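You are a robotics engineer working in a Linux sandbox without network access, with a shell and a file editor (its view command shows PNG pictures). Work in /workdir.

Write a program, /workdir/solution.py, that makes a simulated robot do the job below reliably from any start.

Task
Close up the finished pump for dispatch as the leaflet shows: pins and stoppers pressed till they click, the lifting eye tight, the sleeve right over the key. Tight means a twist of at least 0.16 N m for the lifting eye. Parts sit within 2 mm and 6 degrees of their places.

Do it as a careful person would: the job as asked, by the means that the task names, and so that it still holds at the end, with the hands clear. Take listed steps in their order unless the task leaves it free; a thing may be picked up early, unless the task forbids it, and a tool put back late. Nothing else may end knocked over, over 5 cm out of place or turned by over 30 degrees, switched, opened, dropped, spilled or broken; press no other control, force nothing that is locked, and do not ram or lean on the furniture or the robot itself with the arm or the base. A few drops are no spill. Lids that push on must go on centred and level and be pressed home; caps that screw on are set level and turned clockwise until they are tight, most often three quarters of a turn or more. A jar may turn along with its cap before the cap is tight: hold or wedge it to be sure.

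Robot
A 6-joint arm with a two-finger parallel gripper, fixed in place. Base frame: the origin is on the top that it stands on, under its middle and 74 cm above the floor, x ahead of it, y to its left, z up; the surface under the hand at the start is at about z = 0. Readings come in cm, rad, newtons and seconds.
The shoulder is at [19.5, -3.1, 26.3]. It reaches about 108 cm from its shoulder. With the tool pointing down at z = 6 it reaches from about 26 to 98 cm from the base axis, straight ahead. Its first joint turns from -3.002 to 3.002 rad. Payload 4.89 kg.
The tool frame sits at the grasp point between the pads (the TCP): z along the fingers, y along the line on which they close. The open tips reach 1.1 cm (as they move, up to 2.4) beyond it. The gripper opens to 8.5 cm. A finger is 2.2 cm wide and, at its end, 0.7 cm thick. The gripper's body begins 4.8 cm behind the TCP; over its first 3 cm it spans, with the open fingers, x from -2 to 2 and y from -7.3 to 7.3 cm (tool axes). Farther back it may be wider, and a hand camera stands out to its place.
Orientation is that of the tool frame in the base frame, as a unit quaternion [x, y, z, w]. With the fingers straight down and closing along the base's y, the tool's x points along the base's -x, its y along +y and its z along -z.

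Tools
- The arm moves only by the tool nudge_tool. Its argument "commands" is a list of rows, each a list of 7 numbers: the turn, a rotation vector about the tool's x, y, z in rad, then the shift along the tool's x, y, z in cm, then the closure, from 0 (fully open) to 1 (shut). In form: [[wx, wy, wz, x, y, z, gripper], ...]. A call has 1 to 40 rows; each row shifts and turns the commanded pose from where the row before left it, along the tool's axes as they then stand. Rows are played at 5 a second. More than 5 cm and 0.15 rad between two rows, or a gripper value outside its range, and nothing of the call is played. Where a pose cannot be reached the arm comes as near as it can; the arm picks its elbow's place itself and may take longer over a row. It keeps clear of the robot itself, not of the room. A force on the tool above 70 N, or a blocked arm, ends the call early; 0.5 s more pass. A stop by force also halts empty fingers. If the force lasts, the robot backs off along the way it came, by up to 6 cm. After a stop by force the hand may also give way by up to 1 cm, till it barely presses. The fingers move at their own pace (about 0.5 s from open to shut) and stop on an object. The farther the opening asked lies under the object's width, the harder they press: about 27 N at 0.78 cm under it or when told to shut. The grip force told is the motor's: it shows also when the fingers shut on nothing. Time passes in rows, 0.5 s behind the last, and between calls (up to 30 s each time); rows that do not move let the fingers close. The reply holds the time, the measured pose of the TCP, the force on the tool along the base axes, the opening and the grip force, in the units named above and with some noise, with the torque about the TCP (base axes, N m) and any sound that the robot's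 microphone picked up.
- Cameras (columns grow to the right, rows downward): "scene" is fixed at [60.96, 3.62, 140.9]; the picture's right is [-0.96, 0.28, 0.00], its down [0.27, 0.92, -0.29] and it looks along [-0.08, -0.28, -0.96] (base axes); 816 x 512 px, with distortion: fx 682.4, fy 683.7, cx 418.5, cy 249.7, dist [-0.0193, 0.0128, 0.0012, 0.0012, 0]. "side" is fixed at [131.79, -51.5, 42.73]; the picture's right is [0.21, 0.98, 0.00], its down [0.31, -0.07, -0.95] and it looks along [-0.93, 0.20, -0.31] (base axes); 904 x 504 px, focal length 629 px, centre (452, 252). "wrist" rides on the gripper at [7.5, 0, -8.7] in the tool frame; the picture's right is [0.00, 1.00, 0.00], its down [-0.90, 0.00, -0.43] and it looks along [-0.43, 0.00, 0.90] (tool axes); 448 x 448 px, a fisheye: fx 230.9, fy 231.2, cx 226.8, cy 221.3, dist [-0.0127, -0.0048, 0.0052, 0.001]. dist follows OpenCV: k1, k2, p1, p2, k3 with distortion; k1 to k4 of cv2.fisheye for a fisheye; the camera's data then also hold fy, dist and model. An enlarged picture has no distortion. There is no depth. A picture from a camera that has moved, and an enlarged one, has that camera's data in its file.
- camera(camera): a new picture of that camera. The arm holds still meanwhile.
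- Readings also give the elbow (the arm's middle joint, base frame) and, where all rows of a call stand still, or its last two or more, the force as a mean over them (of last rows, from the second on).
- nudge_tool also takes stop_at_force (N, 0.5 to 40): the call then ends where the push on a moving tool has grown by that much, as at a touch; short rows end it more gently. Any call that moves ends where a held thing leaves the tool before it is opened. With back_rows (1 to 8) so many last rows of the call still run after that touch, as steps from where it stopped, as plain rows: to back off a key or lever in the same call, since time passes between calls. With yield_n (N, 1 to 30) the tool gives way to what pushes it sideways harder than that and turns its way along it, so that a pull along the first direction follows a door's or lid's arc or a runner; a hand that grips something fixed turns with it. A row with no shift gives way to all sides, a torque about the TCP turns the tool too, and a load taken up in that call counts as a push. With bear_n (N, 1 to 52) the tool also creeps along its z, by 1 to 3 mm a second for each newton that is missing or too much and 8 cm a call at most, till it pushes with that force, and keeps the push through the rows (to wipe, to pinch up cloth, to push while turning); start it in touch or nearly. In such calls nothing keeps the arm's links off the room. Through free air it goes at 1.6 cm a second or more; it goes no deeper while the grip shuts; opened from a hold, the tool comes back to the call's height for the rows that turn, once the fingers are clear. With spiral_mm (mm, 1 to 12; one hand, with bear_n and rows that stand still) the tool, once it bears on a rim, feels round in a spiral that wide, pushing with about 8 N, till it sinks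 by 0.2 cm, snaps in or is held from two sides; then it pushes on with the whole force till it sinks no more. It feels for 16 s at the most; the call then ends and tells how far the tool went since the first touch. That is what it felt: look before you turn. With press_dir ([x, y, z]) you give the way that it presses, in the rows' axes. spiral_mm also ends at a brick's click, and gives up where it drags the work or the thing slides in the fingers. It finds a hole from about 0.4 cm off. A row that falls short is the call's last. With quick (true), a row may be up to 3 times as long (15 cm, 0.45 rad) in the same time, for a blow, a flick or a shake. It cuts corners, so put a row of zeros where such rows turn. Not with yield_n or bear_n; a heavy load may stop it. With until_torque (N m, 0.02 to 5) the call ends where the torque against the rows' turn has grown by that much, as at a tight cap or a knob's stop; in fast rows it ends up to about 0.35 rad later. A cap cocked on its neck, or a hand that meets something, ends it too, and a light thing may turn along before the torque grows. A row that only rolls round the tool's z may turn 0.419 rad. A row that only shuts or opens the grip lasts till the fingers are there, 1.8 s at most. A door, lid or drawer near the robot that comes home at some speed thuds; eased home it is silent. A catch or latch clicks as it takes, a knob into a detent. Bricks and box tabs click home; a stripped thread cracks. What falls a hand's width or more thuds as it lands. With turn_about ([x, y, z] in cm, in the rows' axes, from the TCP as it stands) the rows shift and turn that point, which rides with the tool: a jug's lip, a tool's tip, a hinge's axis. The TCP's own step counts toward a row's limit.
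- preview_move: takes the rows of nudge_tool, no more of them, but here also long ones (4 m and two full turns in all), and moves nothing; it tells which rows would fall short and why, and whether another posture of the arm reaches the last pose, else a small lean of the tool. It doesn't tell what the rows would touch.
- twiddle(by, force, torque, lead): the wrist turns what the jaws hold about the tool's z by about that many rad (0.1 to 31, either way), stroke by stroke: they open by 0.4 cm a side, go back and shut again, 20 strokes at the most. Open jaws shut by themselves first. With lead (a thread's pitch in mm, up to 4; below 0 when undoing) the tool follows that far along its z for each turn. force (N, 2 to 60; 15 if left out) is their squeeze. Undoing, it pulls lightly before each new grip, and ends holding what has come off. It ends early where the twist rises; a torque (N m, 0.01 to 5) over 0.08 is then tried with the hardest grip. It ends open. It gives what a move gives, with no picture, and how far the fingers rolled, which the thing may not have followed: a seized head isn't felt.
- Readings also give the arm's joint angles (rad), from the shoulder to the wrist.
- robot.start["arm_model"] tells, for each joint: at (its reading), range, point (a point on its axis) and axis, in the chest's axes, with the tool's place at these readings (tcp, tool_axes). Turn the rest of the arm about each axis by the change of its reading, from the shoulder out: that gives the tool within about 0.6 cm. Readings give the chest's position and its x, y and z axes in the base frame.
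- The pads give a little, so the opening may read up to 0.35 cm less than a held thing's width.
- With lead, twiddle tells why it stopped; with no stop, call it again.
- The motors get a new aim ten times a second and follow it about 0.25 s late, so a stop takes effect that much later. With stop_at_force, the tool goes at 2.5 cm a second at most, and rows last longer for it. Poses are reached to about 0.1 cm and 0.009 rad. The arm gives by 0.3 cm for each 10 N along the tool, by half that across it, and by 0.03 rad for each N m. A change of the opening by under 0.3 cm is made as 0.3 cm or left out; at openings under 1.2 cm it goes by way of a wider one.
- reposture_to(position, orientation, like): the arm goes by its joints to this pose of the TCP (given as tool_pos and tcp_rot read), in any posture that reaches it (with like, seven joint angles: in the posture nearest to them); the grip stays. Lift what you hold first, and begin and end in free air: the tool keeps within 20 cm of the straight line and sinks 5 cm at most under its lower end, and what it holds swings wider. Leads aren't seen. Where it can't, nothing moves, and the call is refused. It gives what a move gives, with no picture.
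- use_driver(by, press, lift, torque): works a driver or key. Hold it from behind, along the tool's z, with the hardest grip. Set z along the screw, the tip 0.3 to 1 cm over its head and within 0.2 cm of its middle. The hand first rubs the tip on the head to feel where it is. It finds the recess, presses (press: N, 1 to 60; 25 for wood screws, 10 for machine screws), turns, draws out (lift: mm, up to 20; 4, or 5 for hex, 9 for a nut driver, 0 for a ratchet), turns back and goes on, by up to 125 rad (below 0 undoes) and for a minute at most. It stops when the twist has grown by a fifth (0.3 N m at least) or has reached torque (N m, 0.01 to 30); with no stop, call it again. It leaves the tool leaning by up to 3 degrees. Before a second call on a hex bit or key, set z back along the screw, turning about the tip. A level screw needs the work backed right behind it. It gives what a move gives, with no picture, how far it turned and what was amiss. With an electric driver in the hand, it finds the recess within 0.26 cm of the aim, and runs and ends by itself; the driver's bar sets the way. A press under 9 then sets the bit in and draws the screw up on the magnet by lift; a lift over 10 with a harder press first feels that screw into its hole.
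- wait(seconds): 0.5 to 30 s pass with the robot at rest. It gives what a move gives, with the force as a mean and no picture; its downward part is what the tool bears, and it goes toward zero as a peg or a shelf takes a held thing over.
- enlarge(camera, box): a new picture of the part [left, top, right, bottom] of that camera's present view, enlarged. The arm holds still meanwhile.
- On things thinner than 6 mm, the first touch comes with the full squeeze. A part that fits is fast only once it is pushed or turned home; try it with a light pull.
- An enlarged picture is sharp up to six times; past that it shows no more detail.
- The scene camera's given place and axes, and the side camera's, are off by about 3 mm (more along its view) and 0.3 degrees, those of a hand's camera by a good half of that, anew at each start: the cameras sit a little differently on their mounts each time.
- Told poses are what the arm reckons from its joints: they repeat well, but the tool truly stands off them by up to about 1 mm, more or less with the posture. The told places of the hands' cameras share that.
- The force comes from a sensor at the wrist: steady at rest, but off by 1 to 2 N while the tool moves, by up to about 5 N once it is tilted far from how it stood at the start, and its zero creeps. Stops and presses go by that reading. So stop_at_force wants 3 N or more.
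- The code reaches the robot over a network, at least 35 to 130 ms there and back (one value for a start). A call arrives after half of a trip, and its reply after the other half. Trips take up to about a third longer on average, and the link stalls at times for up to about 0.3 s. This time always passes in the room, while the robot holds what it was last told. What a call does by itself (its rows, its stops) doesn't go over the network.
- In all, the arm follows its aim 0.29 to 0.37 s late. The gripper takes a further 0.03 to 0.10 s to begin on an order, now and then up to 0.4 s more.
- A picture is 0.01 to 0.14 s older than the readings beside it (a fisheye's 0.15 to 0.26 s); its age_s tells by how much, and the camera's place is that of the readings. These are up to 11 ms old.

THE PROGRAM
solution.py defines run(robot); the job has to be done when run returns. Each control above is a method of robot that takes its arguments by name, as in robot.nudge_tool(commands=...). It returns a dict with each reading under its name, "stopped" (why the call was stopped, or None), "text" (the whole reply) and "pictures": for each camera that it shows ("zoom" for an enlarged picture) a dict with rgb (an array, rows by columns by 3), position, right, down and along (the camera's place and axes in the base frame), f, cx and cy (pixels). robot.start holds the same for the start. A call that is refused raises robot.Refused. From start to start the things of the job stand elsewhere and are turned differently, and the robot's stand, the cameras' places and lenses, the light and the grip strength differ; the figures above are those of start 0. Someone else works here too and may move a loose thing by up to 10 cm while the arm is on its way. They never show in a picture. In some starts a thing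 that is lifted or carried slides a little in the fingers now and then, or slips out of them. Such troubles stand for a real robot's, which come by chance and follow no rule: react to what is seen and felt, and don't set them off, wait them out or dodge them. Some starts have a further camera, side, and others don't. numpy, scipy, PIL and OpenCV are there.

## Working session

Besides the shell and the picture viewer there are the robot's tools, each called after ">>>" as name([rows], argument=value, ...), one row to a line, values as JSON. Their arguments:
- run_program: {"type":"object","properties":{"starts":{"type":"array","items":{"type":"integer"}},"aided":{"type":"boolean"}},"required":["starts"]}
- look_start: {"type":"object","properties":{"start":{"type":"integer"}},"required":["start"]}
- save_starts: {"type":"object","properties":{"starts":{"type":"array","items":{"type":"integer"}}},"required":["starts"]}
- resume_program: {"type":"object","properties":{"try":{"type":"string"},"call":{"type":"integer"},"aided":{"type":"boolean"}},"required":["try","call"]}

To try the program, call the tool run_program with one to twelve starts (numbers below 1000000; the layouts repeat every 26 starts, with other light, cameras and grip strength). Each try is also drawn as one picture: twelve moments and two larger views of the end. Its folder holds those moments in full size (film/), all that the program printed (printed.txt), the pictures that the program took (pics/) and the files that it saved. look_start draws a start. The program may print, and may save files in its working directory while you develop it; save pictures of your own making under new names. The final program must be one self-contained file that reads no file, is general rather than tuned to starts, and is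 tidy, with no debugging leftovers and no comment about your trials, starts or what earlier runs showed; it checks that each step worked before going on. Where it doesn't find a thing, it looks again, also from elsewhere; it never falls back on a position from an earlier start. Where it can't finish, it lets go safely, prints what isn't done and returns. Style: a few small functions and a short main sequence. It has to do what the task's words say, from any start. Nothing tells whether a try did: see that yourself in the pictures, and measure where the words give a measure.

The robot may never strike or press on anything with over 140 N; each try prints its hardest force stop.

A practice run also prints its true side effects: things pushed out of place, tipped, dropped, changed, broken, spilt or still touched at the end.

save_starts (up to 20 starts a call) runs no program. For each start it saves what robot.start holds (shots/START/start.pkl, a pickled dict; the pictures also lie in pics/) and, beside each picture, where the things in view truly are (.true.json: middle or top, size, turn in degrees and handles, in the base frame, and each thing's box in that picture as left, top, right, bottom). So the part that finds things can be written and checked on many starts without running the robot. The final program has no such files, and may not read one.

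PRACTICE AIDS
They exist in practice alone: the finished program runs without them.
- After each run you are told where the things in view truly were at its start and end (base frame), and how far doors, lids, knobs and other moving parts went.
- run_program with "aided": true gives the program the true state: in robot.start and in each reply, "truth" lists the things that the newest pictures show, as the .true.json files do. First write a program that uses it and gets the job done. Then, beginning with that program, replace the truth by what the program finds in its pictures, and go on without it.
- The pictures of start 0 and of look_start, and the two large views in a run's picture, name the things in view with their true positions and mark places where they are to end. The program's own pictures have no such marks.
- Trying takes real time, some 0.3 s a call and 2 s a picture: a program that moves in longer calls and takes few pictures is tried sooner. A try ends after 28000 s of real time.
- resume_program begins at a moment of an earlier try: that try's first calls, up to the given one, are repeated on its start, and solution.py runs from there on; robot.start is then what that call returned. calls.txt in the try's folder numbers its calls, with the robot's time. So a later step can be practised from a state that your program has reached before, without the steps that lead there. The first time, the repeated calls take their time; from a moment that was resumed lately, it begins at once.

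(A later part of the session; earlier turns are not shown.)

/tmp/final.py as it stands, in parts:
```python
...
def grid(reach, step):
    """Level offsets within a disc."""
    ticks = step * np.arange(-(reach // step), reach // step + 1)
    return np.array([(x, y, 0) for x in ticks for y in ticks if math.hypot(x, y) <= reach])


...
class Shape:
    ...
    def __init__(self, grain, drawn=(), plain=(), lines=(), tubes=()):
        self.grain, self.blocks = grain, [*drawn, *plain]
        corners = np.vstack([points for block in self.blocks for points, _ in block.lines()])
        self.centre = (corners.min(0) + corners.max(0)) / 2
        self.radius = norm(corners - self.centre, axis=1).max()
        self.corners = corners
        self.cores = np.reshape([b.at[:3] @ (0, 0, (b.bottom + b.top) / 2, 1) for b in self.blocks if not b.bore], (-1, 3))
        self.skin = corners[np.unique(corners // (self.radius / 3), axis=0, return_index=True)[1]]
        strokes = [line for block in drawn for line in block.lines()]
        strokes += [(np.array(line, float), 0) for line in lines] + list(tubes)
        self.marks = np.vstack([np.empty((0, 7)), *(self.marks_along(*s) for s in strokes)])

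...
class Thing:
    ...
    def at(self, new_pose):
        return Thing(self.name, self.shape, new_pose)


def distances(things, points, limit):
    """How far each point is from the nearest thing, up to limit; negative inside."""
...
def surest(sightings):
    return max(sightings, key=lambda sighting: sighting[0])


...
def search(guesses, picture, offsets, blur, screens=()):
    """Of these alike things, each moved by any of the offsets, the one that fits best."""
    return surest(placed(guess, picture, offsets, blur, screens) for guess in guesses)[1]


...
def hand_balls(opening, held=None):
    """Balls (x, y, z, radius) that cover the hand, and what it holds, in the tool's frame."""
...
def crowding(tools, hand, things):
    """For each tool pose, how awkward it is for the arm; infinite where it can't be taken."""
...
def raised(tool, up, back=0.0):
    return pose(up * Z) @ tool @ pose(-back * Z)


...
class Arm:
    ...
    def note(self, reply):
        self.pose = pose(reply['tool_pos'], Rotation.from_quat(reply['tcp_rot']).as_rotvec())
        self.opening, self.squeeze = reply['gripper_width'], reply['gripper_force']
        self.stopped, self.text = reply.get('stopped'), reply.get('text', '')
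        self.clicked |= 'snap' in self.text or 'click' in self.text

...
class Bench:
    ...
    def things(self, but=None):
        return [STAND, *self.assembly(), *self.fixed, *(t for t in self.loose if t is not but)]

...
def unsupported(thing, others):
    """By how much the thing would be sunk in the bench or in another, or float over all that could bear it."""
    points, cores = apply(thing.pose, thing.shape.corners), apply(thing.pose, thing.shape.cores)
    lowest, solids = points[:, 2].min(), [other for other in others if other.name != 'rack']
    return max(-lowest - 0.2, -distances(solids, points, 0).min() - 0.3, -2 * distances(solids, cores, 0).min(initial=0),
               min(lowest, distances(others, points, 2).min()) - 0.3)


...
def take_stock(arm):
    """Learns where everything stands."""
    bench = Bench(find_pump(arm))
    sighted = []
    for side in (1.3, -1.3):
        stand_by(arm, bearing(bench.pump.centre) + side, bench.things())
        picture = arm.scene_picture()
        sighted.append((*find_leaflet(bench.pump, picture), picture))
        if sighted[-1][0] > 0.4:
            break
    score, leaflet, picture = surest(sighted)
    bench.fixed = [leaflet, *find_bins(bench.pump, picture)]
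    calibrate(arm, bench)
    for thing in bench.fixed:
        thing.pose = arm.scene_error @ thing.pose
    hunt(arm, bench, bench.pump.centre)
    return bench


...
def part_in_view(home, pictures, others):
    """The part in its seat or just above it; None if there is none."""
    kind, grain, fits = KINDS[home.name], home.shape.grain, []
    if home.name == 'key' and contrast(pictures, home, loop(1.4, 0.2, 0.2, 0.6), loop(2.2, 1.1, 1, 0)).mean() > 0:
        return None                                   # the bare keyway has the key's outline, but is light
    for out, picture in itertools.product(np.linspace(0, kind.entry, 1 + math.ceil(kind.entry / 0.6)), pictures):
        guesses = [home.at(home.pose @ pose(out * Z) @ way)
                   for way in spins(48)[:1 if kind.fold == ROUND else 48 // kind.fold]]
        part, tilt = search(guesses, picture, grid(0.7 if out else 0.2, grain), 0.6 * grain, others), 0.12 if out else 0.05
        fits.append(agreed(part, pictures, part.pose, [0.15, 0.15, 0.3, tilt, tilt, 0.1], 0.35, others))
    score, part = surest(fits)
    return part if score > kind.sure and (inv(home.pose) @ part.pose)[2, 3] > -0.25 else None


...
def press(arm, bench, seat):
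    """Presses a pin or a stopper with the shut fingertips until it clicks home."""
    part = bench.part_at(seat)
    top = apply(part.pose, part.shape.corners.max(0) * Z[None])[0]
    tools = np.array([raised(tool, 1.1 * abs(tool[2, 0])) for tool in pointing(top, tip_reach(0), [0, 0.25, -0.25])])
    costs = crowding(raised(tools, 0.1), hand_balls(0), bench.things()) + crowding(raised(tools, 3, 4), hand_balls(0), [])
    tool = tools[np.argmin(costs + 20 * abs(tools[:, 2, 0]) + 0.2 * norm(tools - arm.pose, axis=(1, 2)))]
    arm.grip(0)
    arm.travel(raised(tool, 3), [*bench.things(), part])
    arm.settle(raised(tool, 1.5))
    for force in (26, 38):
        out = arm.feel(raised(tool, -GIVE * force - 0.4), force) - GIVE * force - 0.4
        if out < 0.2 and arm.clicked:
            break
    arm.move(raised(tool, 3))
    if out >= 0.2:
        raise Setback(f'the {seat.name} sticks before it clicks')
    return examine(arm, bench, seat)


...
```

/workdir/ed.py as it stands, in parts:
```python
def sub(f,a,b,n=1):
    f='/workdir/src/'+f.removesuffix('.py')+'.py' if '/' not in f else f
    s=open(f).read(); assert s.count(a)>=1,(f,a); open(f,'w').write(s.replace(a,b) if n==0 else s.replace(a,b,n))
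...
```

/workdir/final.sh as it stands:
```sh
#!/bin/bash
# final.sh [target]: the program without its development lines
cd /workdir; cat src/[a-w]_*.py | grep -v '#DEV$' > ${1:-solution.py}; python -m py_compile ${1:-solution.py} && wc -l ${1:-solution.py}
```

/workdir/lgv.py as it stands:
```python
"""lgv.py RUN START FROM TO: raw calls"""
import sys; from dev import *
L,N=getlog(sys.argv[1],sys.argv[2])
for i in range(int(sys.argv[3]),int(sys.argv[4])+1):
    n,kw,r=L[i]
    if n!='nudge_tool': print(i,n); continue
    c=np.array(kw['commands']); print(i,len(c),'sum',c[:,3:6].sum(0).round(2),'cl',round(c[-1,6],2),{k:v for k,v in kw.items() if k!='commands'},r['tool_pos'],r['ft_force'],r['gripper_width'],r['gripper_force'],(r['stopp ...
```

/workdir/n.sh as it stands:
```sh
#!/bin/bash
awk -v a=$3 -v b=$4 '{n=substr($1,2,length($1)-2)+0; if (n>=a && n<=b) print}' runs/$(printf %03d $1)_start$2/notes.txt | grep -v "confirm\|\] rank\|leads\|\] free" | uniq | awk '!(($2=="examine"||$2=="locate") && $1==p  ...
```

```bash
cd /workdir && ./n.sh 034 95 0 2000 220 | grep -n -i -B6 -A3 "missed" | head -80
```

```text
awk: fatal: cannot open file `runs/028_start95/notes.txt' for reading: No such file or directory
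```

```bash
cd /workdir && cat n.sh; ls runs | tail -14; grep -n -i -B5 -A3 "missed" runs/034_start95/notes.txt | cut -c1-230 | head -60
```

```text
#!/bin/bash
awk -v a=$3 -v b=$4 '{n=substr($1,2,length($1)-2)+0; if (n>=a && n<=b) print}' runs/$(printf %03d $1)_start$2/notes.txt | grep -v "confirm\|\] rank\|leads\|\] free" | uniq | awk '!(($2=="examine"||$2=="locate") && $1==p && $2==q){print} {p=$1;q=$2}' | cut -c1-${5:-210}
032_start88
033_start88
034_start100
034_start101
034_start90
034_start91
034_start92
034_start93
034_start94
034_start95
034_start96
034_start97
034_start98
034_start99
123-[236] examine pin 0.85 0.9 [0.85 0.85 0.46 0.53 0.43 0.32 0.23 0.33] [ 0.02  0.02 -0.  ] [-0. -0.  0.]
124-[236] STATE 9 pin 84
125-[236] PLAN pin 12.92 False [ 65.78 -69.91   0.7 ] width 2.85 tilts [0. 0.]
126-[239] hover pin 0.8 [ 0.16 -0.04  0.  ]  0.8 1.0
127-[241] gripped 3.81 0.1 2.85 [ 0.02  0.06 -1.2 ] False
128:[243] PRINT pin: the fingers missed the pin
129-[247] examine pin 0.05 -0.03 [-0.    0.05  0.03  0.05  0.02  0.04 -0.12  0.  ] [ 0.44 -0.52  0.58] [-0.05 -0.05 -0.  ]
130-[247] examine pin 0.05 0.15 [-0.    0.05  0.03  0.05  0.02  0.04 -0.12  0.  ] [ 0.44 -0.52  0.58] [-0.05 -0.05 -0.  ]
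131-[249] confirm rack 0.97 [ 59.07 -70.75   1.05] True
--
142-[261] locate pin 0.7 [ 65.92 -69.95   0.71] [ 0.57 -0.82  0.  ]
143-[261] SURVEY 0 lacks [] 108
144-[261] PLAN pin 13.32 False [ 65.92 -69.95   0.71] width 2.85 tilts [30. 30.]
145-[265] hover pin 0.75 [ 0.   -0.01 -0.  ]  0.75 1.0
146-[268] gripped 3.81 0.0 2.85 [ 0.16  0.13 -0.52] False
147:[270] PRINT pin: the fingers missed the pin
148-[274] examine pin 0.06 -0.01 [ 0.06  0.05 -0.03  0.01 -0.01  0.06  0.03 -0.01] [ 0.1  -0.74  1.16] [ 0.03 -0.05 -0.02]
149-[274] examine pin 0.06 0.15 [ 0.06  0.05 -0.03  0.01 -0.01  0.06  0.03 -0.01] [ 0.1  -0.74  1.16] [ 0.03 -0.05 -0.02]
150-[276] confirm rack 0.97 [ 59.07 -70.75   1.05] True
```

```bash
cd /workdir && python lgv.py 34 95 239 243 | cut -c1-400; python lgv.py 34 95 265 270 | cut -c1-400; python vw.py 34 95 '239,265' 2 450
```

```text
239 enlarge
240 3 sum [0.21 0.15 5.4 ] cl 0.56 {} [65.96, -69.95, 4.31] [0.4, -0.3, 0.4] 3.81 0.0 
241 10 sum [-0.01 -0.01  1.74] cl 0.56 {'stop_at_force': 5} [66.0, -69.97, 3.77] [-0.3, -0.2, -0.2] 3.81 0.1 stopped in row 6: the force on the tool changed by as much as was aske
242 1 sum [0. 0. 0.] cl 0.56 {} [65.99, -69.96, 3.79] [0.1, -0.5, -0.1] 3.81 0.2 
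243 3 sum [-0.01 -0.   -7.  ] cl 0.56 {} [65.91, -69.91, 10.79] [-0.2, -0.7, -0.5] 3.81 0.0 
265 enlarge
266 3 sum [-1.18 -0.01  4.97] cl 0.56 {} [64.95, -70.19, 4.39] [0.6, 0.4, -1.0] 3.81 0.2 
267 2 sum [-0.    0.03 -0.04] cl 0.56 {} [64.95, -70.19, 4.39] [0.5, 0.7, -0.8] 3.81 0.1 
268 10 sum [-0.38  0.03  1.61] cl 0.56 {'stop_at_force': 5} [65.33, -70.25, 3.34] [0.8, 0.4, -0.3] 3.81 0.0 stopped in row 10: the force on the tool changed by as much as was ask
269 1 sum [0. 0. 0.] cl 0.56 {} [65.33, -70.25, 3.37] [0.7, 0.3, -0.4] 3.81 0.0 
270 3 sum [ 1.5 -0.  -6.6] cl 0.56 {} [63.35, -70.72, 9.82] [0.6, -0.3, -0.5] 3.81 0.1 
```

View /workdir/v/a.png

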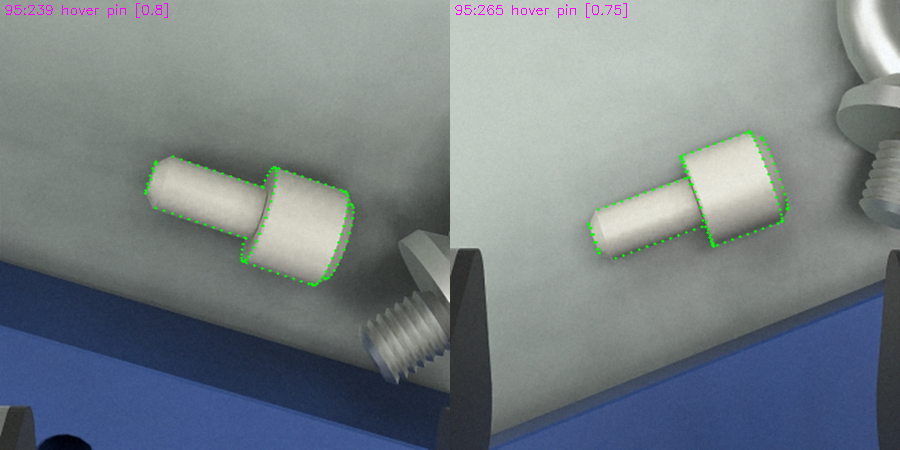

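```bash
cd /workdir && cp -r src /tmp/src_c11 && python - <<'EOF'
from ed import *
sub('src/a_geometry.py', """        self.cores = np.reshape([b.at[:3] @ (0, 0, (b.bottom + b.top) / 2, 1) for b in self.blocks if not b.bore], (-1, 3))
""", """        cores = [b.at[:3] @ (0, 0, (b.bottom + b.top) / 2, 1) for b in self.blocks if not b.bore]
        self.cores = np.reshape(cores, (-1, 3))
""")
sub('src/h_find.py', """    return max(-lowest - 0.2, -distances(solids, points, 0).min() - 0.3, -2 * distances(solids, cores, 0).min(initial=0),
               min(lowest, distances(others, points, 2).min()) - 0.3)
""", """    sunk = max(-distances(solids, points, 0).min() - 0.3, -2 * distances(solids, cores, 0).min(initial=0))
    return max(-lowest - 0.2, sunk, min(lowest, distances(others, points, 2).min()) - 0.3)
""")
sub('src/h_find.py', """    score, leaflet, picture = surest(sighted)
    note('leaflet', score, leaflet""", """    _, leaflet, picture = surest(sighted)
    note('leaflet', _, leaflet""")
sub('src/i_skills.py', """        part, tilt = search(guesses, picture, grid(0.7 if out else 0.2, grain), 0.6 * grain, others), 0.12 if out else 0.05
""", """        reach, tilt = (0.7, 0.12) if out else (0.2, 0.05)
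        part = search(guesses, picture, grid(reach, grain), 0.6 * grain, others)
""")
sub('src/i_skills.py', """    costs = crowding(raised(tools, 0.1), hand_balls(0), bench.things()) + crowding(raised(tools, 3, 4), hand_balls(0), [])
""", """    hand = hand_balls(0)
    costs = crowding(raised(tools, 0.1), hand, bench.things()) + crowding(raised(tools, 3, 4), hand, [])
""")
EOF
./final.sh /tmp/final.py; awk 'length>120{print FILENAME": "FNR": "length": "$0}' /tmp/final.py; ./build.sh x/log.py
```

```text
1901 /tmp/final.py
1995 solution.py
```

>>> run_program(starts=[102,103,104,105,106,107,108,109,110,111,112,113])

```text
start 102: the program ran to its end; ended at 1370 s after 554 calls; force stops 0; side effects: none; picture: runs/035_start102/film.png
truly, at the start (base frame, cm): large port seal middle [37.4, 24.8, 1.7], turned 45.0 degrees; large port cover middle [13.0, 18.5, 1.5], turned 30.0 degrees; small port seal middle [42.0, 29.3, 1.7], turned 45.0 degrees; small port cover middle [15.1, 41.4, 1.5], turned 140.0 degrees; shaft key middle [45.5, 32.8, 1.9], turned 45.0 degrees; shaft sleeve middle [6.5, 28.9, 2.5], turned 166.0 degrees; push pin middle [51.3, 42.2, 0.7], turned -53.0 degrees; push pin middle [48.3, 59.1, 0.7], turned -131.0 degrees; push pin middle [65.0, 49.0, 0.7], turned -39.0 degrees; push pin middle [49.4, 53.4, 0.7], turned -93.0 degrees; push pin middle [56.8, 65.6, 0.7], turned 162.0 degrees; push pin middle [54.3, 61.9, 0.7], turned -144.0 degrees; dust stopper middle [45.5, 65.2, 1.1], turned -135.0 degrees; dust stopper middle [49.0, 71.7, 1.1], turned -141.0 degrees; lifting eye middle [67.3, 64.5, 0.9], turned 130.0 degrees; finished pump middle [31.5, 39.2, 6.6], turned 45.0 degrees
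truly, at the end (base frame, cm): large port seal middle [36.5, 44.4, 12.9], turned 87.0 degrees; large port cover middle [36.6, 44.3, 13.9], turned 45.0 degrees; small port seal middle [28.1, 35.9, 12.9], turned 101.0 degrees; small port cover middle [28.1, 35.9, 13.9], turned 45.0 degrees; shaft key middle [22.1, 29.9, 7.8], turned 46.0 degrees; shaft sleeve middle [22.2, 30.0, 6.1], turned 45.0 degrees; push pin middle [35.4, 48.1, 13.5], turned 14.0 degrees; push pin middle [30.1, 33.8, 13.5], turned 41.0 degrees; push pin middle [37.8, 40.6, 13.5], turned -30.0 degrees; push pin middle [26.0, 37.9, 13.5], turned 90.0 degrees; push pin middle [40.3, 43.1, 13.5], turned -14.0 degrees; push pin middle [32.8, 45.5, 13.5], turned 44.0 degrees; dust stopper middle [42.6, 47.4, 13.4], turned -120.0 degrees; dust stopper middle [39.6, 50.3, 13.4], turned 168.0 degrees; lifting eye middle [32.0, 39.8, 14.7], turned -133.0 degrees
[153] pin: the fingers missed the pin
[554] The pump is closed up.
calls 555 cpu 229

start 103: the program ran to its end; ended at 1425 s after 558 calls; force stops 0; side effects: none; picture: runs/035_start103/film.png
truly, at the start (base frame, cm): large port seal middle [44.0, 41.4, 1.7], turned 44.0 degrees; large port cover middle [19.9, 33.0, 1.5], turned 142.0 degrees; small port seal middle [48.7, 45.8, 1.7], turned 44.0 degrees; small port cover middle [28.8, 21.8, 1.5], turned -40.0 degrees; shaft key middle [52.3, 49.2, 1.9], turned 44.0 degrees; shaft sleeve middle [12.5, 44.1, 2.5], turned -90.0 degrees; push pin middle [63.7, 54.5, 0.7], turned 166.0 degrees; push pin middle [69.2, 76.0, 0.7], turned -111.0 degrees; push pin middle [64.8, 78.7, 0.7], turned 110.0 degrees; push pin middle [48.9, 69.5, 0.7], turned -27.0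 degrees; push pin middle [53.1, 66.9, 0.7], turned 154.0 degrees; push pin middle [59.4, 72.0, 0.7], turned 65.0 degrees; dust stopper middle [44.0, 76.8, 1.1], turned -109.0 degrees; dust stopper middle [54.9, 79.0, 1.1], turned -45.0 degrees; lifting eye middle [66.3, 83.5, 0.9], turned -155.0 degrees
truly, at the end (base frame, cm): large port seal middle [40.2, 55.0, 12.9], turned 15.0 degrees; large port cover middle [40.1, 55.0, 13.9], turned 45.0 degrees; small port seal middle [31.6, 46.4, 12.9], turned 101.0 degrees; small port cover middle [31.7, 46.5, 13.9], turned 45.0 degrees; shaft key middle [25.7, 40.5, 7.8], turned 45.0 degrees; shaft sleeve middle [25.8, 40.6, 6.1], turned 45.0 degrees; push pin middle [41.3, 51.2, 13.5], turned -29.0 degrees; push pin middle [33.7, 44.4, 13.5], turned 179.0 degrees; push pin middle [29.6, 48.5, 13.5], turned 63.0 degrees; push pin middle [38.9, 58.7, 13.5], turned -15.0 degrees; push pin middle [36.4, 56.1, 13.5], turned -177.0 degrees; push pin middle [43.9, 53.7, 13.5], turned -32.0 degrees; dust stopper middle [46.1, 58.0, 13.4], turned -95.0 degrees; dust stopper middle [43.1, 60.9, 13.4], turned -61.0 degrees; lifting eye middle [35.6, 50.4, 14.7], turned -91.0 degrees; low stacking crate middle [-28.3, 43.8, 5.5], turned 46.0 degrees
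[558] The pump is closed up.
calls 559 cpu 256

start 104: the program ran to its end; ended at 1285 s after 522 calls; force stops 0; side effects: none; picture: runs/035_start104/film.png
truly, at the start (base frame, cm): large port seal middle [59.2, -38.2, 1.7], turned 134.0 degrees; large port cover middle [59.0, -59.5, 1.5], turned -29.0 degrees; small port seal middle [54.8, -33.6, 1.7], turned 134.0 degrees; small port cover middle [70.4, -52.3, 1.5], turned -124.0 degrees; shaft key middle [51.4, -30.0, 1.9], turned 134.0 degrees; shaft sleeve middle [69.7, -63.5, 2.5], turned 92.0 degrees; push pin middle [33.2, -15.5, 1.9], turned 120.0 degrees; push pin middle [44.4, -22.5, 0.7], turned 177.0 degrees; push pin middle [29.3, -9.0, 1.9], turned 120.0 degrees; push pin middle [30.3, -25.6, 0.7], turned -105.0 degrees; push pin middle [24.1, -24.1, 0.7], turned -118.0 degrees; push pin middle [25.9, -11.0, 1.9], turned 120.0 degrees; dust stopper middle [20.9, -42.5, 1.1], turned 18.0 degrees; dust stopper middle [28.0, -29.0, 1.1], turned -142.0 degrees; lifting eye middle [21.8, -1.8, 0.9], turned 16.0 degrees; finished pump middle [42.1, -42.8, 6.6], turned 135.0 degrees
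truly, at the end (base frame, cm): large port seal middle [36.9, -37.7, 12.9], turned 164.0 degrees; large port cover middle [37.0, -37.7, 13.9], turned -45.0 degrees; small port seal middle [45.5, -46.2, 12.9], turned -4.0 degrees; small port cover middle [45.5, -46.2, 13.9], turned -45.0 degrees; shaft key middle [51.4, -52.1, 7.8], turned 135.0 degrees; shaft sleeve middle [51.3, -52.1, 6.1], turned 135.0 degrees; push pin middle [40.7, -36.5, 13.5], turned 91.0 degrees; push pin middle [33.2, -38.9, 13.5], turned -134.0 degrees; push pin middle [35.8, -41.4, 13.5], turned 75.0 degrees; push pin middle [43.4, -48.2, 13.5], turned -104.0 degrees; push pin middle [47.5, -44.1, 13.5], turned 91.0 degrees; push pin middle [38.2, -33.9, 13.5], turned 121.0 degrees; dust stopper middle [33.9, -31.7, 13.4], turned 77.0 degrees; dust stopper middle [31.0, -34.6, 13.4], turned 37.0 degrees; lifting eye middle [41.5, -42.2, 14.7], turned -31.0 degrees
[522] The pump is closed up.
calls 523 cpu 191

start 105: the program ran to its end; ended at 1759 s after 689 calls; force stops 0; side effects: none; picture: runs/035_start105/film.png
truly, at the start (base frame, cm): large port seal middle [54.6, -9.0, 1.7], turned -1.0 degrees; large port cover middle [26.0, -1.3, 1.5], turned -57.0 degrees; small port seal middle [61.0, -9.1, 1.7], turned -1.0 degrees; small port cover middle [44.3, -8.6, 1.5], turned -110.0 degrees; shaft key middle [66.0, -9.2, 1.9], turned -1.0 degrees; shaft sleeve middle [24.3, 16.3, 2.5], turned 79.0 degrees; push pin middle [72.7, -7.7, 0.7], turned 28.0 degrees; push pin middle [76.1, -10.3, 0.7], turned 172.0 degrees; push pin middle [85.3, -9.4, 0.7], turned 105.0 degrees; push pin middle [75.1, 3.3, 0.7], turned -36.0 degrees; push pin middle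 [72.3, -3.0, 0.7], turned 122.0 degrees; push pin middle [85.4, -2.5, 1.9], turned 0.0 degrees; dust stopper middle [78.9, 8.0, 1.1], turned -51.0 degrees; dust stopper middle [79.2, 14.7, 1.1], turned -8.0 degrees; lifting eye middle [91.0, 4.3, 0.9], turned -157.0 degrees
truly, at the end (base frame, cm): large port seal middle [62.2, 5.5, 12.9], turned -144.0 degrees; large port cover middle [62.2, 5.5, 13.9], turned 0.0 degrees; small port seal middle [50.2, 5.5, 12.9], turned 40.0 degrees; small port cover middle [50.2, 5.5, 13.9], turned 0.0 degrees; shaft key middle [41.8, 5.5, 7.8], turned 1.0 degrees; shaft sleeve middle [41.9, 5.5, 6.1], turned 0.0 degrees; push pin middle [60.4, 9.0, 13.5], turned 150.0 degrees; push pin middle [64.0, 2.0, 13.5], turned -76.0 degrees; push pin middle [50.2, 8.4, 13.5], turned 15.0 degrees; push pin middle [50.2, 2.6, 13.5], turned -75.0 degrees; push pin middle [64.0, 9.0, 13.5], turned -44.0 degrees; push pin middle [60.4, 2.0, 13.5], turned 45.0 degrees; dust stopper middle [68.6, 7.6, 13.4], turned -36.0 degrees; dust stopper middle [68.6, 3.4, 13.4], turned -66.0 degrees; lifting eye middle [55.8, 5.5, 14.7], turned -173.0 degrees; low stacking crate middle [6.0, 46.0, 5.5], turned 1.0 degrees
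[291] pin: the fingers missed the pin
[319] pin: the fingers missed the pin
[689] The pump is closed up.
calls 690 cpu 456

start 106: the program ran to its end; ended at 3533 s after 962 calls; force stops 3, the hardest at 93 N; side effects: cell dispatch crate was pushed out of place; picture: runs/035_start106/film.png
truly, at the start (base frame, cm): large port seal middle [-1.0, 64.2, 1.7], turned -106.0 degrees; large port cover middle [2.4, 86.0, 1.5], turned 165.0 degrees; small port seal middle [-2.7, 58.1, 1.7], turned -106.0 degrees; small port cover middle [-0.1, 74.4, 1.5], turned 165.0 degrees; shaft key middle [-4.1, 53.3, 1.9], turned -106.0 degrees; shaft sleeve middle [13.1, 82.5, 2.5], turned 83.0 degrees; push pin middle [9.4, 36.4, 0.7], turned 138.0 degrees; push pin middle [-1.3, 31.2, 1.9], turned -101.0 degrees; push pin middle [-2.1, 27.5, 1.9], turned -101.0 degrees; push pin middle [14.4, 41.0, 0.7], turned 33.0 degrees; push pin middle [2.6, 30.5, 1.9], turned -101.0 degrees; push pin middle [1.9, 26.7, 1.9], turned -101.0 degrees; dust stopper middle [22.2, 43.4, 1.1], turned -100.0 degrees; dust stopper middle [19.1, 36.6, 1.1], turned -26.0 degrees; lifting eye middle [5.1, 23.7, 0.9], turned -17.0 degrees; finished pump middle [10.5, 60.0, 6.6], turned -90.0 degrees
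truly, at the end (base frame, cm): large port seal middle [-5.7, 62.0, 0.6], turned -86.0 degrees; large port cover middle [2.4, 86.0, 1.5], turned 165.0 degrees; small port seal middle [-2.7, 58.1, 1.7], turned -106.0 degrees; small port cover middle [-0.1, 74.4, 1.5], turned 165.0 degrees; shaft key middle [-4.1, 53.3, 1.9], turned -106.0 degrees; shaft sleeve middle [13.1, 82.5, 2.5], turned 83.0 degrees; push pin middle [-1.3, 31.2, 1.9], turned -101.0 degrees; push pin middle [-2.1, 27.5, 1.9], turned -101.0 degrees; push pin middle [2.6, 30.5, 1.9], turned -101.0 degrees; push pin middle [1.9, 26.7, 1.9], turned -101.0 degrees; dust stopper middle [22.2, 43.4, 1.1], turned -100.0 degrees; lifting eye middle [5.1, 23.7, 0.9], turned -17.0 degrees; low stacking crate middle [51.0, 109.0, 5.5], turned -89.0 degrees; leaflet middle [38.6, 63.2, 13.3], turned -86.0 degrees; finished pump middle [10.5, 60.0, 6.6], turned -90.0 degrees
[443] large seal: the large seal slipped out of the fingers
[962] too many surveys
calls 963 cpu 1887

start 107: the program ran to its end; ended at 2101 s after 721 calls; force stops 6, the hardest at 120 N; side effects: cell dispatch crate tipped; cell dispatch crate on the floor; dp pin on the floor; dp leaflet on the floor; cell dispatch crate was pushed out of place; picture: runs/035_start107/film.png
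truly, at the start (base frame, cm): large port seal middle [46.4, -9.4, 1.7], turned 9.0 degrees; large port cover middle [31.5, 3.1, 1.5], turned 89.0 degrees; small port seal middle [52.7, -8.3, 1.7], turned 9.0 degrees; small port cover middle [49.8, 17.4, 1.5], turned 71.0 degrees; shaft key middle [57.7, -7.5, 1.9], turned 9.0 degrees; shaft sleeve middle [34.4, -7.8, 2.5], turned 160.0 degrees; push pin middle [72.4, -9.5, 0.7], turned -50.0 degrees; push pin middle [73.8, -3.2, 0.7], turned 56.0 degrees; push pin middle [99.2, -6.9, 0.7], turned 177.0 degrees; push pin middle [87.9, 10.4, 0.7], turned -163.0 degrees; push pin middle [81.2, 3.8, 0.7], turned 125.0 degrees; push pin middle [90.4, -2.5, 1.9], turned 0.0 degrees; dust stopper middle [78.7, 15.8, 1.1], turned 143.0 degrees; dust stopper middle [83.6, 8.0, 1.1], turned 71.0 degrees; lifting eye middle [97.6, 3.7, 0.9], turned -31.0 degrees; leaflet middle [62.7, 39.0, 13.3], turned 21.0 degrees
truly, at the end (base frame, cm): large port seal middle [67.2, 5.6, 12.9], turned 39.0 degrees; large port cover middle [67.2, 5.5, 13.9], turned 0.0 degrees; small port seal middle [55.2, 5.5, 12.9], turned 41.0 degrees; small port cover middle [55.2, 5.5, 13.9], turned -180.0 degrees; shaft key middle [57.7, -7.5, 1.9], turned 9.0 degrees; shaft sleeve middle [34.4, -7.8, 2.5], turned 160.0 degrees; push pin middle [69.0, 2.0, 13.5], turned 19.0 degrees; push pin middle [65.4, 9.0, 13.5], turned 150.0 degrees; push pin middle [55.2, 2.6, 13.5], turned -75.0 degrees; push pin middle [89.4, -46.8, -73.3], turned 21.0 degrees; push pin middle [69.0, 9.0, 13.5], turned -60.0 degrees; push pin middle [65.4, 2.0, 13.5], turned 45.0 degrees; dust stopper middle [78.7, 15.8, 1.1], turned 143.0 degrees; dust stopper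 middle [83.6, 8.0, 1.1], turned 71.0 degrees; lifting eye middle [97.6, 3.7, 0.9], turned -31.0 degrees
[147] pin: the pin is not where it was
[209] pin: the pin slipped out of the fingers
[720] pin: there is none to be found
[721] Not fitted: pin, stopper, stopper, eye, key, sleeve
calls 722 cpu 759

start 108: the program ran to its end; ended at 3270 s after 975 calls; force stops 10, the hardest at 112 N; side effects: dp eye on the floor; dp leaflet on the floor; cell dispatch crate was pushed out of place; picture: runs/035_start108/film.png
truly, at the start (base frame, cm): large port seal middle [58.8, -41.0, 1.7], turned 124.0 degrees; large port cover middle [66.4, -50.0, 1.5], turned -157.0 degrees; small port seal middle [55.2, -35.7, 1.7], turned 124.0 degrees; small port cover middle [59.6, -67.6, 1.5], turned 47.0 degrees; shaft key middle [52.4, -31.6, 1.9], turned 124.0 degrees; shaft sleeve middle [69.9, -64.8, 2.5], turned -17.0 degrees; push pin middle [28.7, -28.8, 0.7], turned 87.0 degrees; push pin middle [31.7, -15.5, 1.9], turned 135.0 degrees; push pin middle [25.2, -7.1, 0.7], turned 139.0 degrees; push pin middle [31.6, -21.0, 1.9], turned 135.0 degrees; push pin middle [31.7, -26.2, 0.7], turned 42.0 degrees; push pin middle [19.3, -19.8, 0.7], turned 150.0 degrees; dust stopper middle [20.9, -24.0, 1.1], turned -19.0 degrees; dust stopper middle [18.9, -28.2, 1.1], turned -97.0 degrees; lifting eye middle [18.0, -9.7, 0.9], turned -167.0 degrees
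truly, at the end (base frame, cm): large port seal middle [36.9, -37.7, 12.9], turned 132.0 degrees; large port cover middle [37.0, -37.7, 13.9], turned 135.0 degrees; small port seal middle [45.4, -46.2, 12.9], turned -6.0 degrees; small port cover middle [45.5, -46.2, 13.9], turned -45.0 degrees; shaft key middle [52.4, -31.6, 1.9], turned 124.0 degrees; shaft sleeve middle [69.9, -64.8, 2.5], turned -17.0 degrees; push pin middle [33.2, -38.9, 13.5], turned 150.0 degrees; push pin middle [35.8, -41.4, 13.5], turned 90.0 degrees; push pin middle [43.4, -48.2, 13.5], turned 166.0 degrees; push pin middle [40.7, -36.5, 13.5], turned 120.0 degrees; push pin middle [47.5, -44.1, 13.5], turned 88.0 degrees; push pin middle [38.2, -33.9, 13.5], turned 74.0 degrees; dust stopper middle [31.0, -34.6, 13.4], turned -19.0 degrees; dust stopper middle [33.9, -31.7, 13.4], turned -81.0 degrees; lifting eye middle [18.6, -44.3, -73.1], turned 150.0 degrees; pin stand middle [29.0, -15.6, 1.1], turned 135.0 degrees
[205] pin: the pin is not where it was
[364] pin: the arm was stopped: stopped in row 8: the held thing left the tool; the commanded pose is now the measured one
[426] pin: the fingers missed the pin
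[637] eye: the arm was stopped: stopped in row 40: the force on the tool passed its limit at 81 N (the readings are from after the stop); the commanded pose is now the measured one
[975] too many surveys
calls 976 cpu 1740

start 109: the program ran to its end; ended at 1301 s after 528 calls; force stops 0; side effects: none; picture: runs/035_start109/film.png
truly, at the start (base frame, cm): large port seal middle [55.0, -18.8, 1.7], turned 0.0 degrees; large port cover middle [22.7, -5.7, 1.5], turned 142.0 degrees; small port seal middle [61.4, -18.8, 1.7], turned 0.0 degrees; small port cover middle [35.4, -19.9, 1.5], turned 77.0 degrees; shaft key middle [66.4, -18.8, 1.9], turned 0.0 degrees; shaft sleeve middle [34.7, -2.8, 2.5], turned 97.0 degrees; push pin middle [75.4, -19.9, 0.7], turned 20.0 degrees; push pin middle [84.6, -17.7, 1.9], turned 3.0 degrees; push pin middle [88.4, -17.5, 1.9], turned 3.0 degrees; push pin middle [80.6, -13.9, 1.9], turned 3.0 degrees; push pin middle [84.9, -4.0, 0.7], turned -168.0 degrees; push pin middle [88.2, -13.5, 1.9], turned 3.0 degrees; dust stopper middle [75.9, 4.3, 1.1], turned 61.0 degrees; dust stopper middle [81.6, 12.5, 1.1], turned 120.0 degrees; lifting eye middle [98.2, -10.9, 0.9], turned 107.0 degrees; finished pump middle [55.0, -4.5, 6.6], turned 0.0 degrees
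truly, at the end (base frame, cm): large port seal middle [62.2, -4.6, 12.9], turned -116.0 degrees; large port cover middle [62.2, -4.5, 13.9], turned -180.0 degrees; small port seal middle [50.3, -4.5, 12.9], turned 25.0 degrees; small port cover middle [50.2, -4.5, 13.9], turned -180.0 degrees; shaft key middle [41.8, -4.5, 7.8], turned 0.0 degrees; shaft sleeve middle [41.9, -4.5, 6.1], turned 0.0 degrees; push pin middle [50.2, -1.6, 13.5], turned -31.0 degrees; push pin middle [60.4, -1.0, 13.5], turned -60.0 degrees; push pin middle [64.0, -1.0, 13.5], turned 90.0 degrees; push pin middle [60.4, -8.0, 13.5], turned 136.0 degrees; push pin middle [50.2, -7.4, 13.5], turned -75.0 degrees; push pin middle [64.0, -8.0, 13.5], turned 15.0 degrees; dust stopper middle [68.6, -6.6, 13.4], turned 75.0 degrees; dust stopper middle [68.6, -2.4, 13.4], turned 120.0 degrees; lifting eye middle [55.8, -4.5, 14.7], turned -167.0 degrees
[253] pin: the fingers missed the pin
[528] The pump is closed up.
calls 529 cpu 211

start 110: the program ran to its end; ended at 1361 s after 550 calls; force stops 0; side effects: none; picture: runs/035_start110/film.png
truly, at the start (base frame, cm): large port seal middle [51.2, -25.1, 1.7], turned 5.0 degrees; large port cover middle [35.5, 5.6, 1.5], turned -48.0 degrees; small port seal middle [57.6, -24.4, 1.7], turned 5.0 degrees; small port cover middle [31.9, -24.8, 1.5], turned -48.0 degrees; shaft key middle [62.6, -24.0, 1.9], turned 5.0 degrees; shaft sleeve middle [35.3, -12.1, 2.5], turned 66.0 degrees; push pin middle [83.7, -26.7, 0.7], turned 123.0 degrees; push pin middle [90.6, -26.0, 0.7], turned 133.0 degrees; push pin middle [90.4, -21.5, 1.9], turned 0.0 degrees; push pin middle [86.6, -17.5, 1.9], turned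 47.0 degrees; push pin middle [81.3, -10.4, 0.7], turned -65.0 degrees; push pin middle [84.2, -2.4, 0.7], turned 9.0 degrees; dust stopper middle [90.3, 3.1, 1.1], turned -70.0 degrees; dust stopper middle [84.3, 3.0, 1.1], turned -171.0 degrees; lifting eye middle [100.1, -12.1, 0.9], turned 112.0 degrees; leaflet middle [58.7, 26.6, 13.3], turned 2.0 degrees
truly, at the end (base frame, cm): large port seal middle [67.1, -9.5, 12.9], turned -1.0 degrees; large port cover middle [67.2, -9.5, 13.9], turned 180.0 degrees; small port seal middle [55.2, -9.5, 12.9], turned 25.0 degrees; small port cover middle [55.2, -9.5, 13.9], turned 0.0 degrees; shaft key middle [46.8, -9.5, 7.8], turned 1.0 degrees; shaft sleeve middle [46.9, -9.5, 6.1], turned 0.0 degrees; push pin middle [69.0, -6.0, 13.5], turned 31.0 degrees; push pin middle [55.2, -12.4, 13.5], turned -103.0 degrees; push pin middle [65.4, -6.0, 13.5], turned 14.0 degrees; push pin middle [65.4, -13.0, 13.5], turned 166.0 degrees; push pin middle [55.2, -6.6, 13.5], turned -91.0 degrees; push pin middle [69.0, -13.0, 13.5], turned -89.0 degrees; dust stopper middle [73.6, -7.4, 13.4], turned -101.0 degrees; dust stopper middle [73.6, -11.6, 13.4], turned -155.0 degrees; lifting eye middle [60.8, -9.5, 14.7], turned -165.0 degrees
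[276] pin: the arm was stopped: stopped in row 8: the held thing left the tool; the commanded pose is now the measured one
[550] The pump is closed up.
calls 551 cpu 235

start 111: the program ran to its end; ended at 1112 s after 486 calls; force stops 0; side effects: none; picture: runs/035_start111/film.png
truly, at the start (base frame, cm): large port seal middle [46.3, -15.4, 1.7], turned -11.0 degrees; large port cover middle [30.5, -13.1, 1.5], turned 153.0 degrees; small port seal middle [52.6, -16.6, 1.7], turned -11.0 degrees; small port cover middle [55.0, 11.5, 1.5], turned -101.0 degrees; shaft key middle [57.5, -17.6, 1.9], turned -11.0 degrees; shaft sleeve middle [33.4, 6.5, 2.5], turned -98.0 degrees; push pin middle [63.6, -14.1, 0.7], turned 84.0 degrees; push pin middle [80.4, -20.8, 1.9], turned 1.0 degrees; push pin middle [84.2, -20.7, 1.9], turned 1.0 degrees; push pin middle [79.9, -9.9, 0.7], turned 128.0 degrees; push pin middle [69.0, -21.2, 0.7], turned -75.0 degrees; push pin middle [77.5, -0.7, 0.7], turned 131.0 degrees; dust stopper middle [71.4, 5.1, 1.1], turned 33.0 degrees; dust stopper middle [84.3, -0.3, 1.1], turned 3.0 degrees; lifting eye middle [88.0, -18.7, 3.6], turned 91.0 degrees; seal rest middle [51.4, -16.4, 0.7], turned -11.0 degrees
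truly, at the end (base frame, cm): large port seal middle [62.3, -4.5, 12.9], turned 42.0 degrees; large port cover middle [62.2, -4.5, 13.9], turned -180.0 degrees; small port seal middle [50.3, -4.5, 12.9], turned 25.0 degrees; small port cover middle [50.2, -4.5, 13.9], turned 0.0 degrees; shaft key middle [41.8, -4.5, 7.8], turned 0.0 degrees; shaft sleeve middle [41.9, -4.5, 6.1], turned 0.0 degrees; push pin middle [50.2, -1.6, 13.5], turned 40.0 degrees; push pin middle [60.4, -8.0, 13.5], turned 60.0 degrees; push pin middle [60.4, -1.0, 13.5], turned -75.0 degrees; push pin middle [50.2, -7.4, 13.5], turned -75.0 degrees; push pin middle [64.0, -8.0, 13.5], turned -75.0 degrees; push pin middle [64.0, -1.0, 13.5], turned -31.0 degrees; dust stopper middle [68.6, -2.4, 13.4], turned 138.0 degrees; dust stopper middle [68.6, -6.6, 13.4], turned 61.0 degrees; lifting eye middle [55.8, -4.5, 14.7], turned -170.0 degrees
[486] The pump is closed up.
calls 487 cpu 137

start 112: the program ran to its end; ended at 1149 s after 478 calls; force stops 0; side effects: none; picture: runs/035_start112/film.png
truly, at the start (base frame, cm): large port seal middle [31.4, -35.7, 1.7], turned -48.0 degrees; large port cover middle [19.7, -26.2, 1.5], turned 17.0 degrees; small port seal middle [35.6, -40.4, 1.7], turned -48.0 degrees; small port cover middle [37.9, -13.1, 1.5], turned 21.0 degrees; shaft key middle [39.0, -44.2, 1.9], turned -48.0 degrees; shaft sleeve middle [51.0, -19.0, 2.5], turned -164.0 degrees; push pin middle [57.5, -59.6, 1.9], turned -45.0 degrees; push pin middle [60.2, -62.3, 1.9], turned -45.0 degrees; push pin middle [57.6, -67.4, 0.7], turned 136.0 degrees; push pin middle [51.8, -51.9, 0.7], turned -58.0 degrees; push pin middle [47.1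, -56.3, 0.7], turned 132.0 degrees; push pin middle [67.2, -46.9, 0.7], turned 72.0 degrees; dust stopper middle [67.3, -33.8, 1.1], turned 50.0 degrees; dust stopper middle [69.5, -41.5, 1.1], turned 69.0 degrees; lifting eye middle [61.2, -72.1, 0.9], turned 9.0 degrees; finished pump middle [49.9, -35.0, 6.6], turned -45.0 degrees
truly, at the end (base frame, cm): large port seal middle [55.0, -40.1, 12.9], turned 165.0 degrees; large port cover middle [55.0, -40.1, 13.9], turned -44.0 degrees; small port seal middle [46.5, -31.6, 12.9], turned -8.0 degrees; small port cover middle [46.5, -31.6, 13.9], turned -45.0 degrees; shaft key middle [40.5, -25.7, 7.8], turned -44.0 degrees; shaft sleeve middle [40.6, -25.8, 6.1], turned -45.0 degrees; push pin middle [51.2, -41.3, 13.5], turned 15.0 degrees; push pin middle [56.1, -36.3, 13.5], turned -121.0 degrees; push pin middle [58.7, -38.9, 13.5], turned -106.0 degrees; push pin middle [53.7, -43.8, 13.5], turned -119.0 degrees; push pin middle [48.5, -29.6, 13.5], turned -1.0 degrees; push pin middle [44.4, -33.7, 13.5], turned -121.0 degrees; dust stopper middle [58.0, -46.1, 13.4], turned 147.0 degrees; dust stopper middle [61.0, -43.1, 13.4], turned 127.0 degrees; lifting eye middle [50.4, -35.6, 14.7], turned 163.0 degrees; low stacking crate middle [43.8, 28.3, 5.5], turned -44.0 degrees
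[478] The pump is closed up.
calls 479 cpu 155

start 113: the program ran to its end; ended at 1406 s after 578 calls; force stops 0; side effects: none; picture: runs/035_start113/film.png
truly, at the start (base frame, cm): large port seal middle [54.6, -23.8, 1.7], turned -3.0 degrees; large port cover middle [19.7, -16.4, 1.5], turned 103.0 degrees; small port seal middle [61.0, -24.1, 1.7], turned -3.0 degrees; small port cover middle [36.0, -14.2, 1.5], turned 101.0 degrees; shaft key middle [66.0, -24.4, 1.9], turned -3.0 degrees; shaft sleeve middle [45.6, 1.8, 2.5], turned -63.0 degrees; push pin middle [86.6, -21.5, 1.9], turned -6.0 degrees; push pin middle [74.5, -24.7, 0.7], turned 40.0 degrees; push pin middle [97.3, -26.9, 0.7], turned -25.0 degrees; push pin middle [83.0, -3.2, 0.7], turned -67.0 degrees; push pin middle [86.6, -17.5, 1.9], turned 0.0 degrees; push pin middle [90.4, -17.5, 1.9], turned 0.0 degrees; dust stopper middle [90.8, -10.0, 1.1], turned 76.0 degrees; dust stopper middle [89.1, -1.8, 1.1], turned 68.0 degrees; lifting eye middle [99.8, -19.2, 0.9], turned -148.0 degrees; finished pump middle [60.0, -9.5, 6.6], turned 0.0 degrees
truly, at the end (base frame, cm): large port seal middle [67.2, -9.5, 12.9], turned -117.0 degrees; large port cover middle [67.2, -9.5, 13.9], turned 0.0 degrees; small port seal middle [55.2, -9.5, 12.9], turned 26.0 degrees; small port cover middle [55.2, -9.5, 13.9], turned -180.0 degrees; shaft key middle [46.8, -9.5, 7.8], turned 0.0 degrees; shaft sleeve middle [46.9, -9.5, 6.1], turned 0.0 degrees; push pin middle [69.0, -13.0, 13.5], turned -37.0 degrees; push pin middle [69.0, -6.0, 13.5], turned 121.0 degrees; push pin middle [55.2, -6.6, 13.5], turned 82.0 degrees; push pin middle [55.2, -12.4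, 13.5], turned 15.0 degrees; push pin middle [65.4, -6.0, 13.5], turned -79.0 degrees; push pin middle [65.4, -13.0, 13.5], turned 59.0 degrees; dust stopper middle [73.6, -7.4, 13.4], turned 135.0 degrees; dust stopper middle [73.6, -11.6, 13.4], turned 144.0 degrees; lifting eye middle [60.8, -9.5, 14.7], turned -167.0 degrees
[126] pin: the arm was stopped: stopped in row 16: the held thing left the tool; the commanded pose is now the measured one
[402] eye: the arm was stopped: stopped in row 10: the held thing left the tool; the commanded pose is now the measured one
[578] The pump is closed up.
calls 579 cpu 247
```

```bash
cd /workdir; for s in 106 107 108; do echo "== $s"; grep -E "PRINT|SURVEY|SCAN|leaflet|STATE|HEARD" runs/035_start$s/notes.txt | cut -c1-200; grep -n -i "passed its limit\|blocked" runs/035_start$s/calls.txt | cut -c1-200 | head -12; done
```

```text
== 106
[3] leaflet 0.55 [37.72 63.38 -0.  ]
[89] SCAN 74 lacks ['rack', 'eye', 'pin'] 310
[137] SCAN 48 lacks ['eye', 'pin'] 517
[427] HEARD stopped in row 3: the held thing left the tool; the commanded pose is now the measured one
[431] SURVEY 416 lacks ['pin'] 1003
[431] STATE 0 large seal 1003
[443] PRINT large seal: the large seal slipped out of the fingers
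[561] SCAN 53 lacks ['large seal', 'pin'] 1208
[605] SCAN 44 lacks ['large seal', 'pin'] 1303
[962] SURVEY 454 lacks ['pin'] 1888
[962] PRINT too many surveys
== 107
[3] leaflet 0.48 [62.43 37.56  0.  ]
[41] SCAN 26 lacks [] 63
[41] SURVEY 26 lacks [] 63
[41] STATE 0 large seal 63
[60] STATE 1 small seal 66
[79] STATE 2 large cover 67
[99] STATE 3 small cover 71
[120] STATE 4 pin 75
[144] STATE 5 pin 79
[147] PRINT pin: the pin is not where it was
[169] SURVEY 0 lacks [] 95
[195] STATE 6 pin 99
[209] HEARD stopped in row 3: the held thing left the tool; the commanded pose is now the measured one
[209] PRINT pin: the pin slipped out of the fingers
[210] HEARD heard: thud, thud, thud
[264] SCAN 26 lacks ['pin'] 161
[290] SCAN 26 lacks ['pin'] 185
[608] HEARD heard: thud, thud
[609] HEARD heard: thud
[624] SURVEY 386 lacks ['pin'] 739
[650] STATE 7 pin 742
[675] STATE 8 pin 744
[720] STATE 9 pin 760
[720] PRINT pin: there is none to be found
[721] PRINT Not fitted: pin, stopper, stopper, eye, key, sleeve
== 108
[3] leaflet 0.61 [ 29.08 -66.24  -0.  ]
[74] SCAN 59 lacks [] 144
[74] SURVEY 59 lacks [] 144
[74] STATE 0 large seal 144
[92] STATE 1 small seal 146
[111] STATE 2 large cover 148
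[131] STATE 3 small cover 151
[151] STATE 4 pin 155
[176] STATE 5 pin 159
[202] STATE 6 pin 162
[205] PRINT pin: the pin is not where it was
[270] SCAN 47 lacks ['pin'] 270
[317] SCAN 47 lacks ['pin'] 364
[328] HEARD stopped in row 4: the held thing left the tool; the commanded pose is now the measured one
[330] HEARD stopped in row 5: the held thing left the tool; the commanded pose is now the measured one
[339] HEARD stopped in row 7: the held thing left the tool; the commanded pose is now the measured one
[342] HEARD stopped in row 4: the held thing left the tool; the commanded pose is now the measured one
[343] HEARD stopped in row 20: the held thing left the tool; the commanded pose is now the measured on
[346] HEARD stopped in row 7: the held thing left the tool; the commanded pose is now the measured one
[347] HEARD stopped in row 10: the held thing left the tool; the commanded pose is now the measured on
[355] SURVEY 132 lacks [] 411
[364] HEARD stopped in row 8: the held thing left the tool; the commanded pose is now the measured one
[364] PRINT pin: the arm was stopped: stopped in row 8: the held thing left the tool; the commanded pose is now the measured one
[393] SURVEY 0 lacks [] 452
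[418] STATE 7 pin 455
[426] PRINT pin: the fingers missed the pin
[446] SURVEY 0 lacks [] 482
[488] STATE 8 pin 509
[532] STATE 9 pin 526
[576] STATE 10 stopper 540
[602] STATE 11 stopper 542
[628] STATE 12 eye 544
[637] HEARD heard: thud, thud
[637] PRINT eye: the arm was stopped: stopped in row 40: the force on the tool passed its limit at 81 N (the readings are from after the stop); the commanded pose is now the measured one
[679] SCAN 30 lacks ['eye'] 623
[710] SCAN 31 lacks ['eye'] 703
[725] HEARD heard: thud, thud
[975] SURVEY 326 lacks ['eye'] 1741
[975] PRINT too many surveys
```

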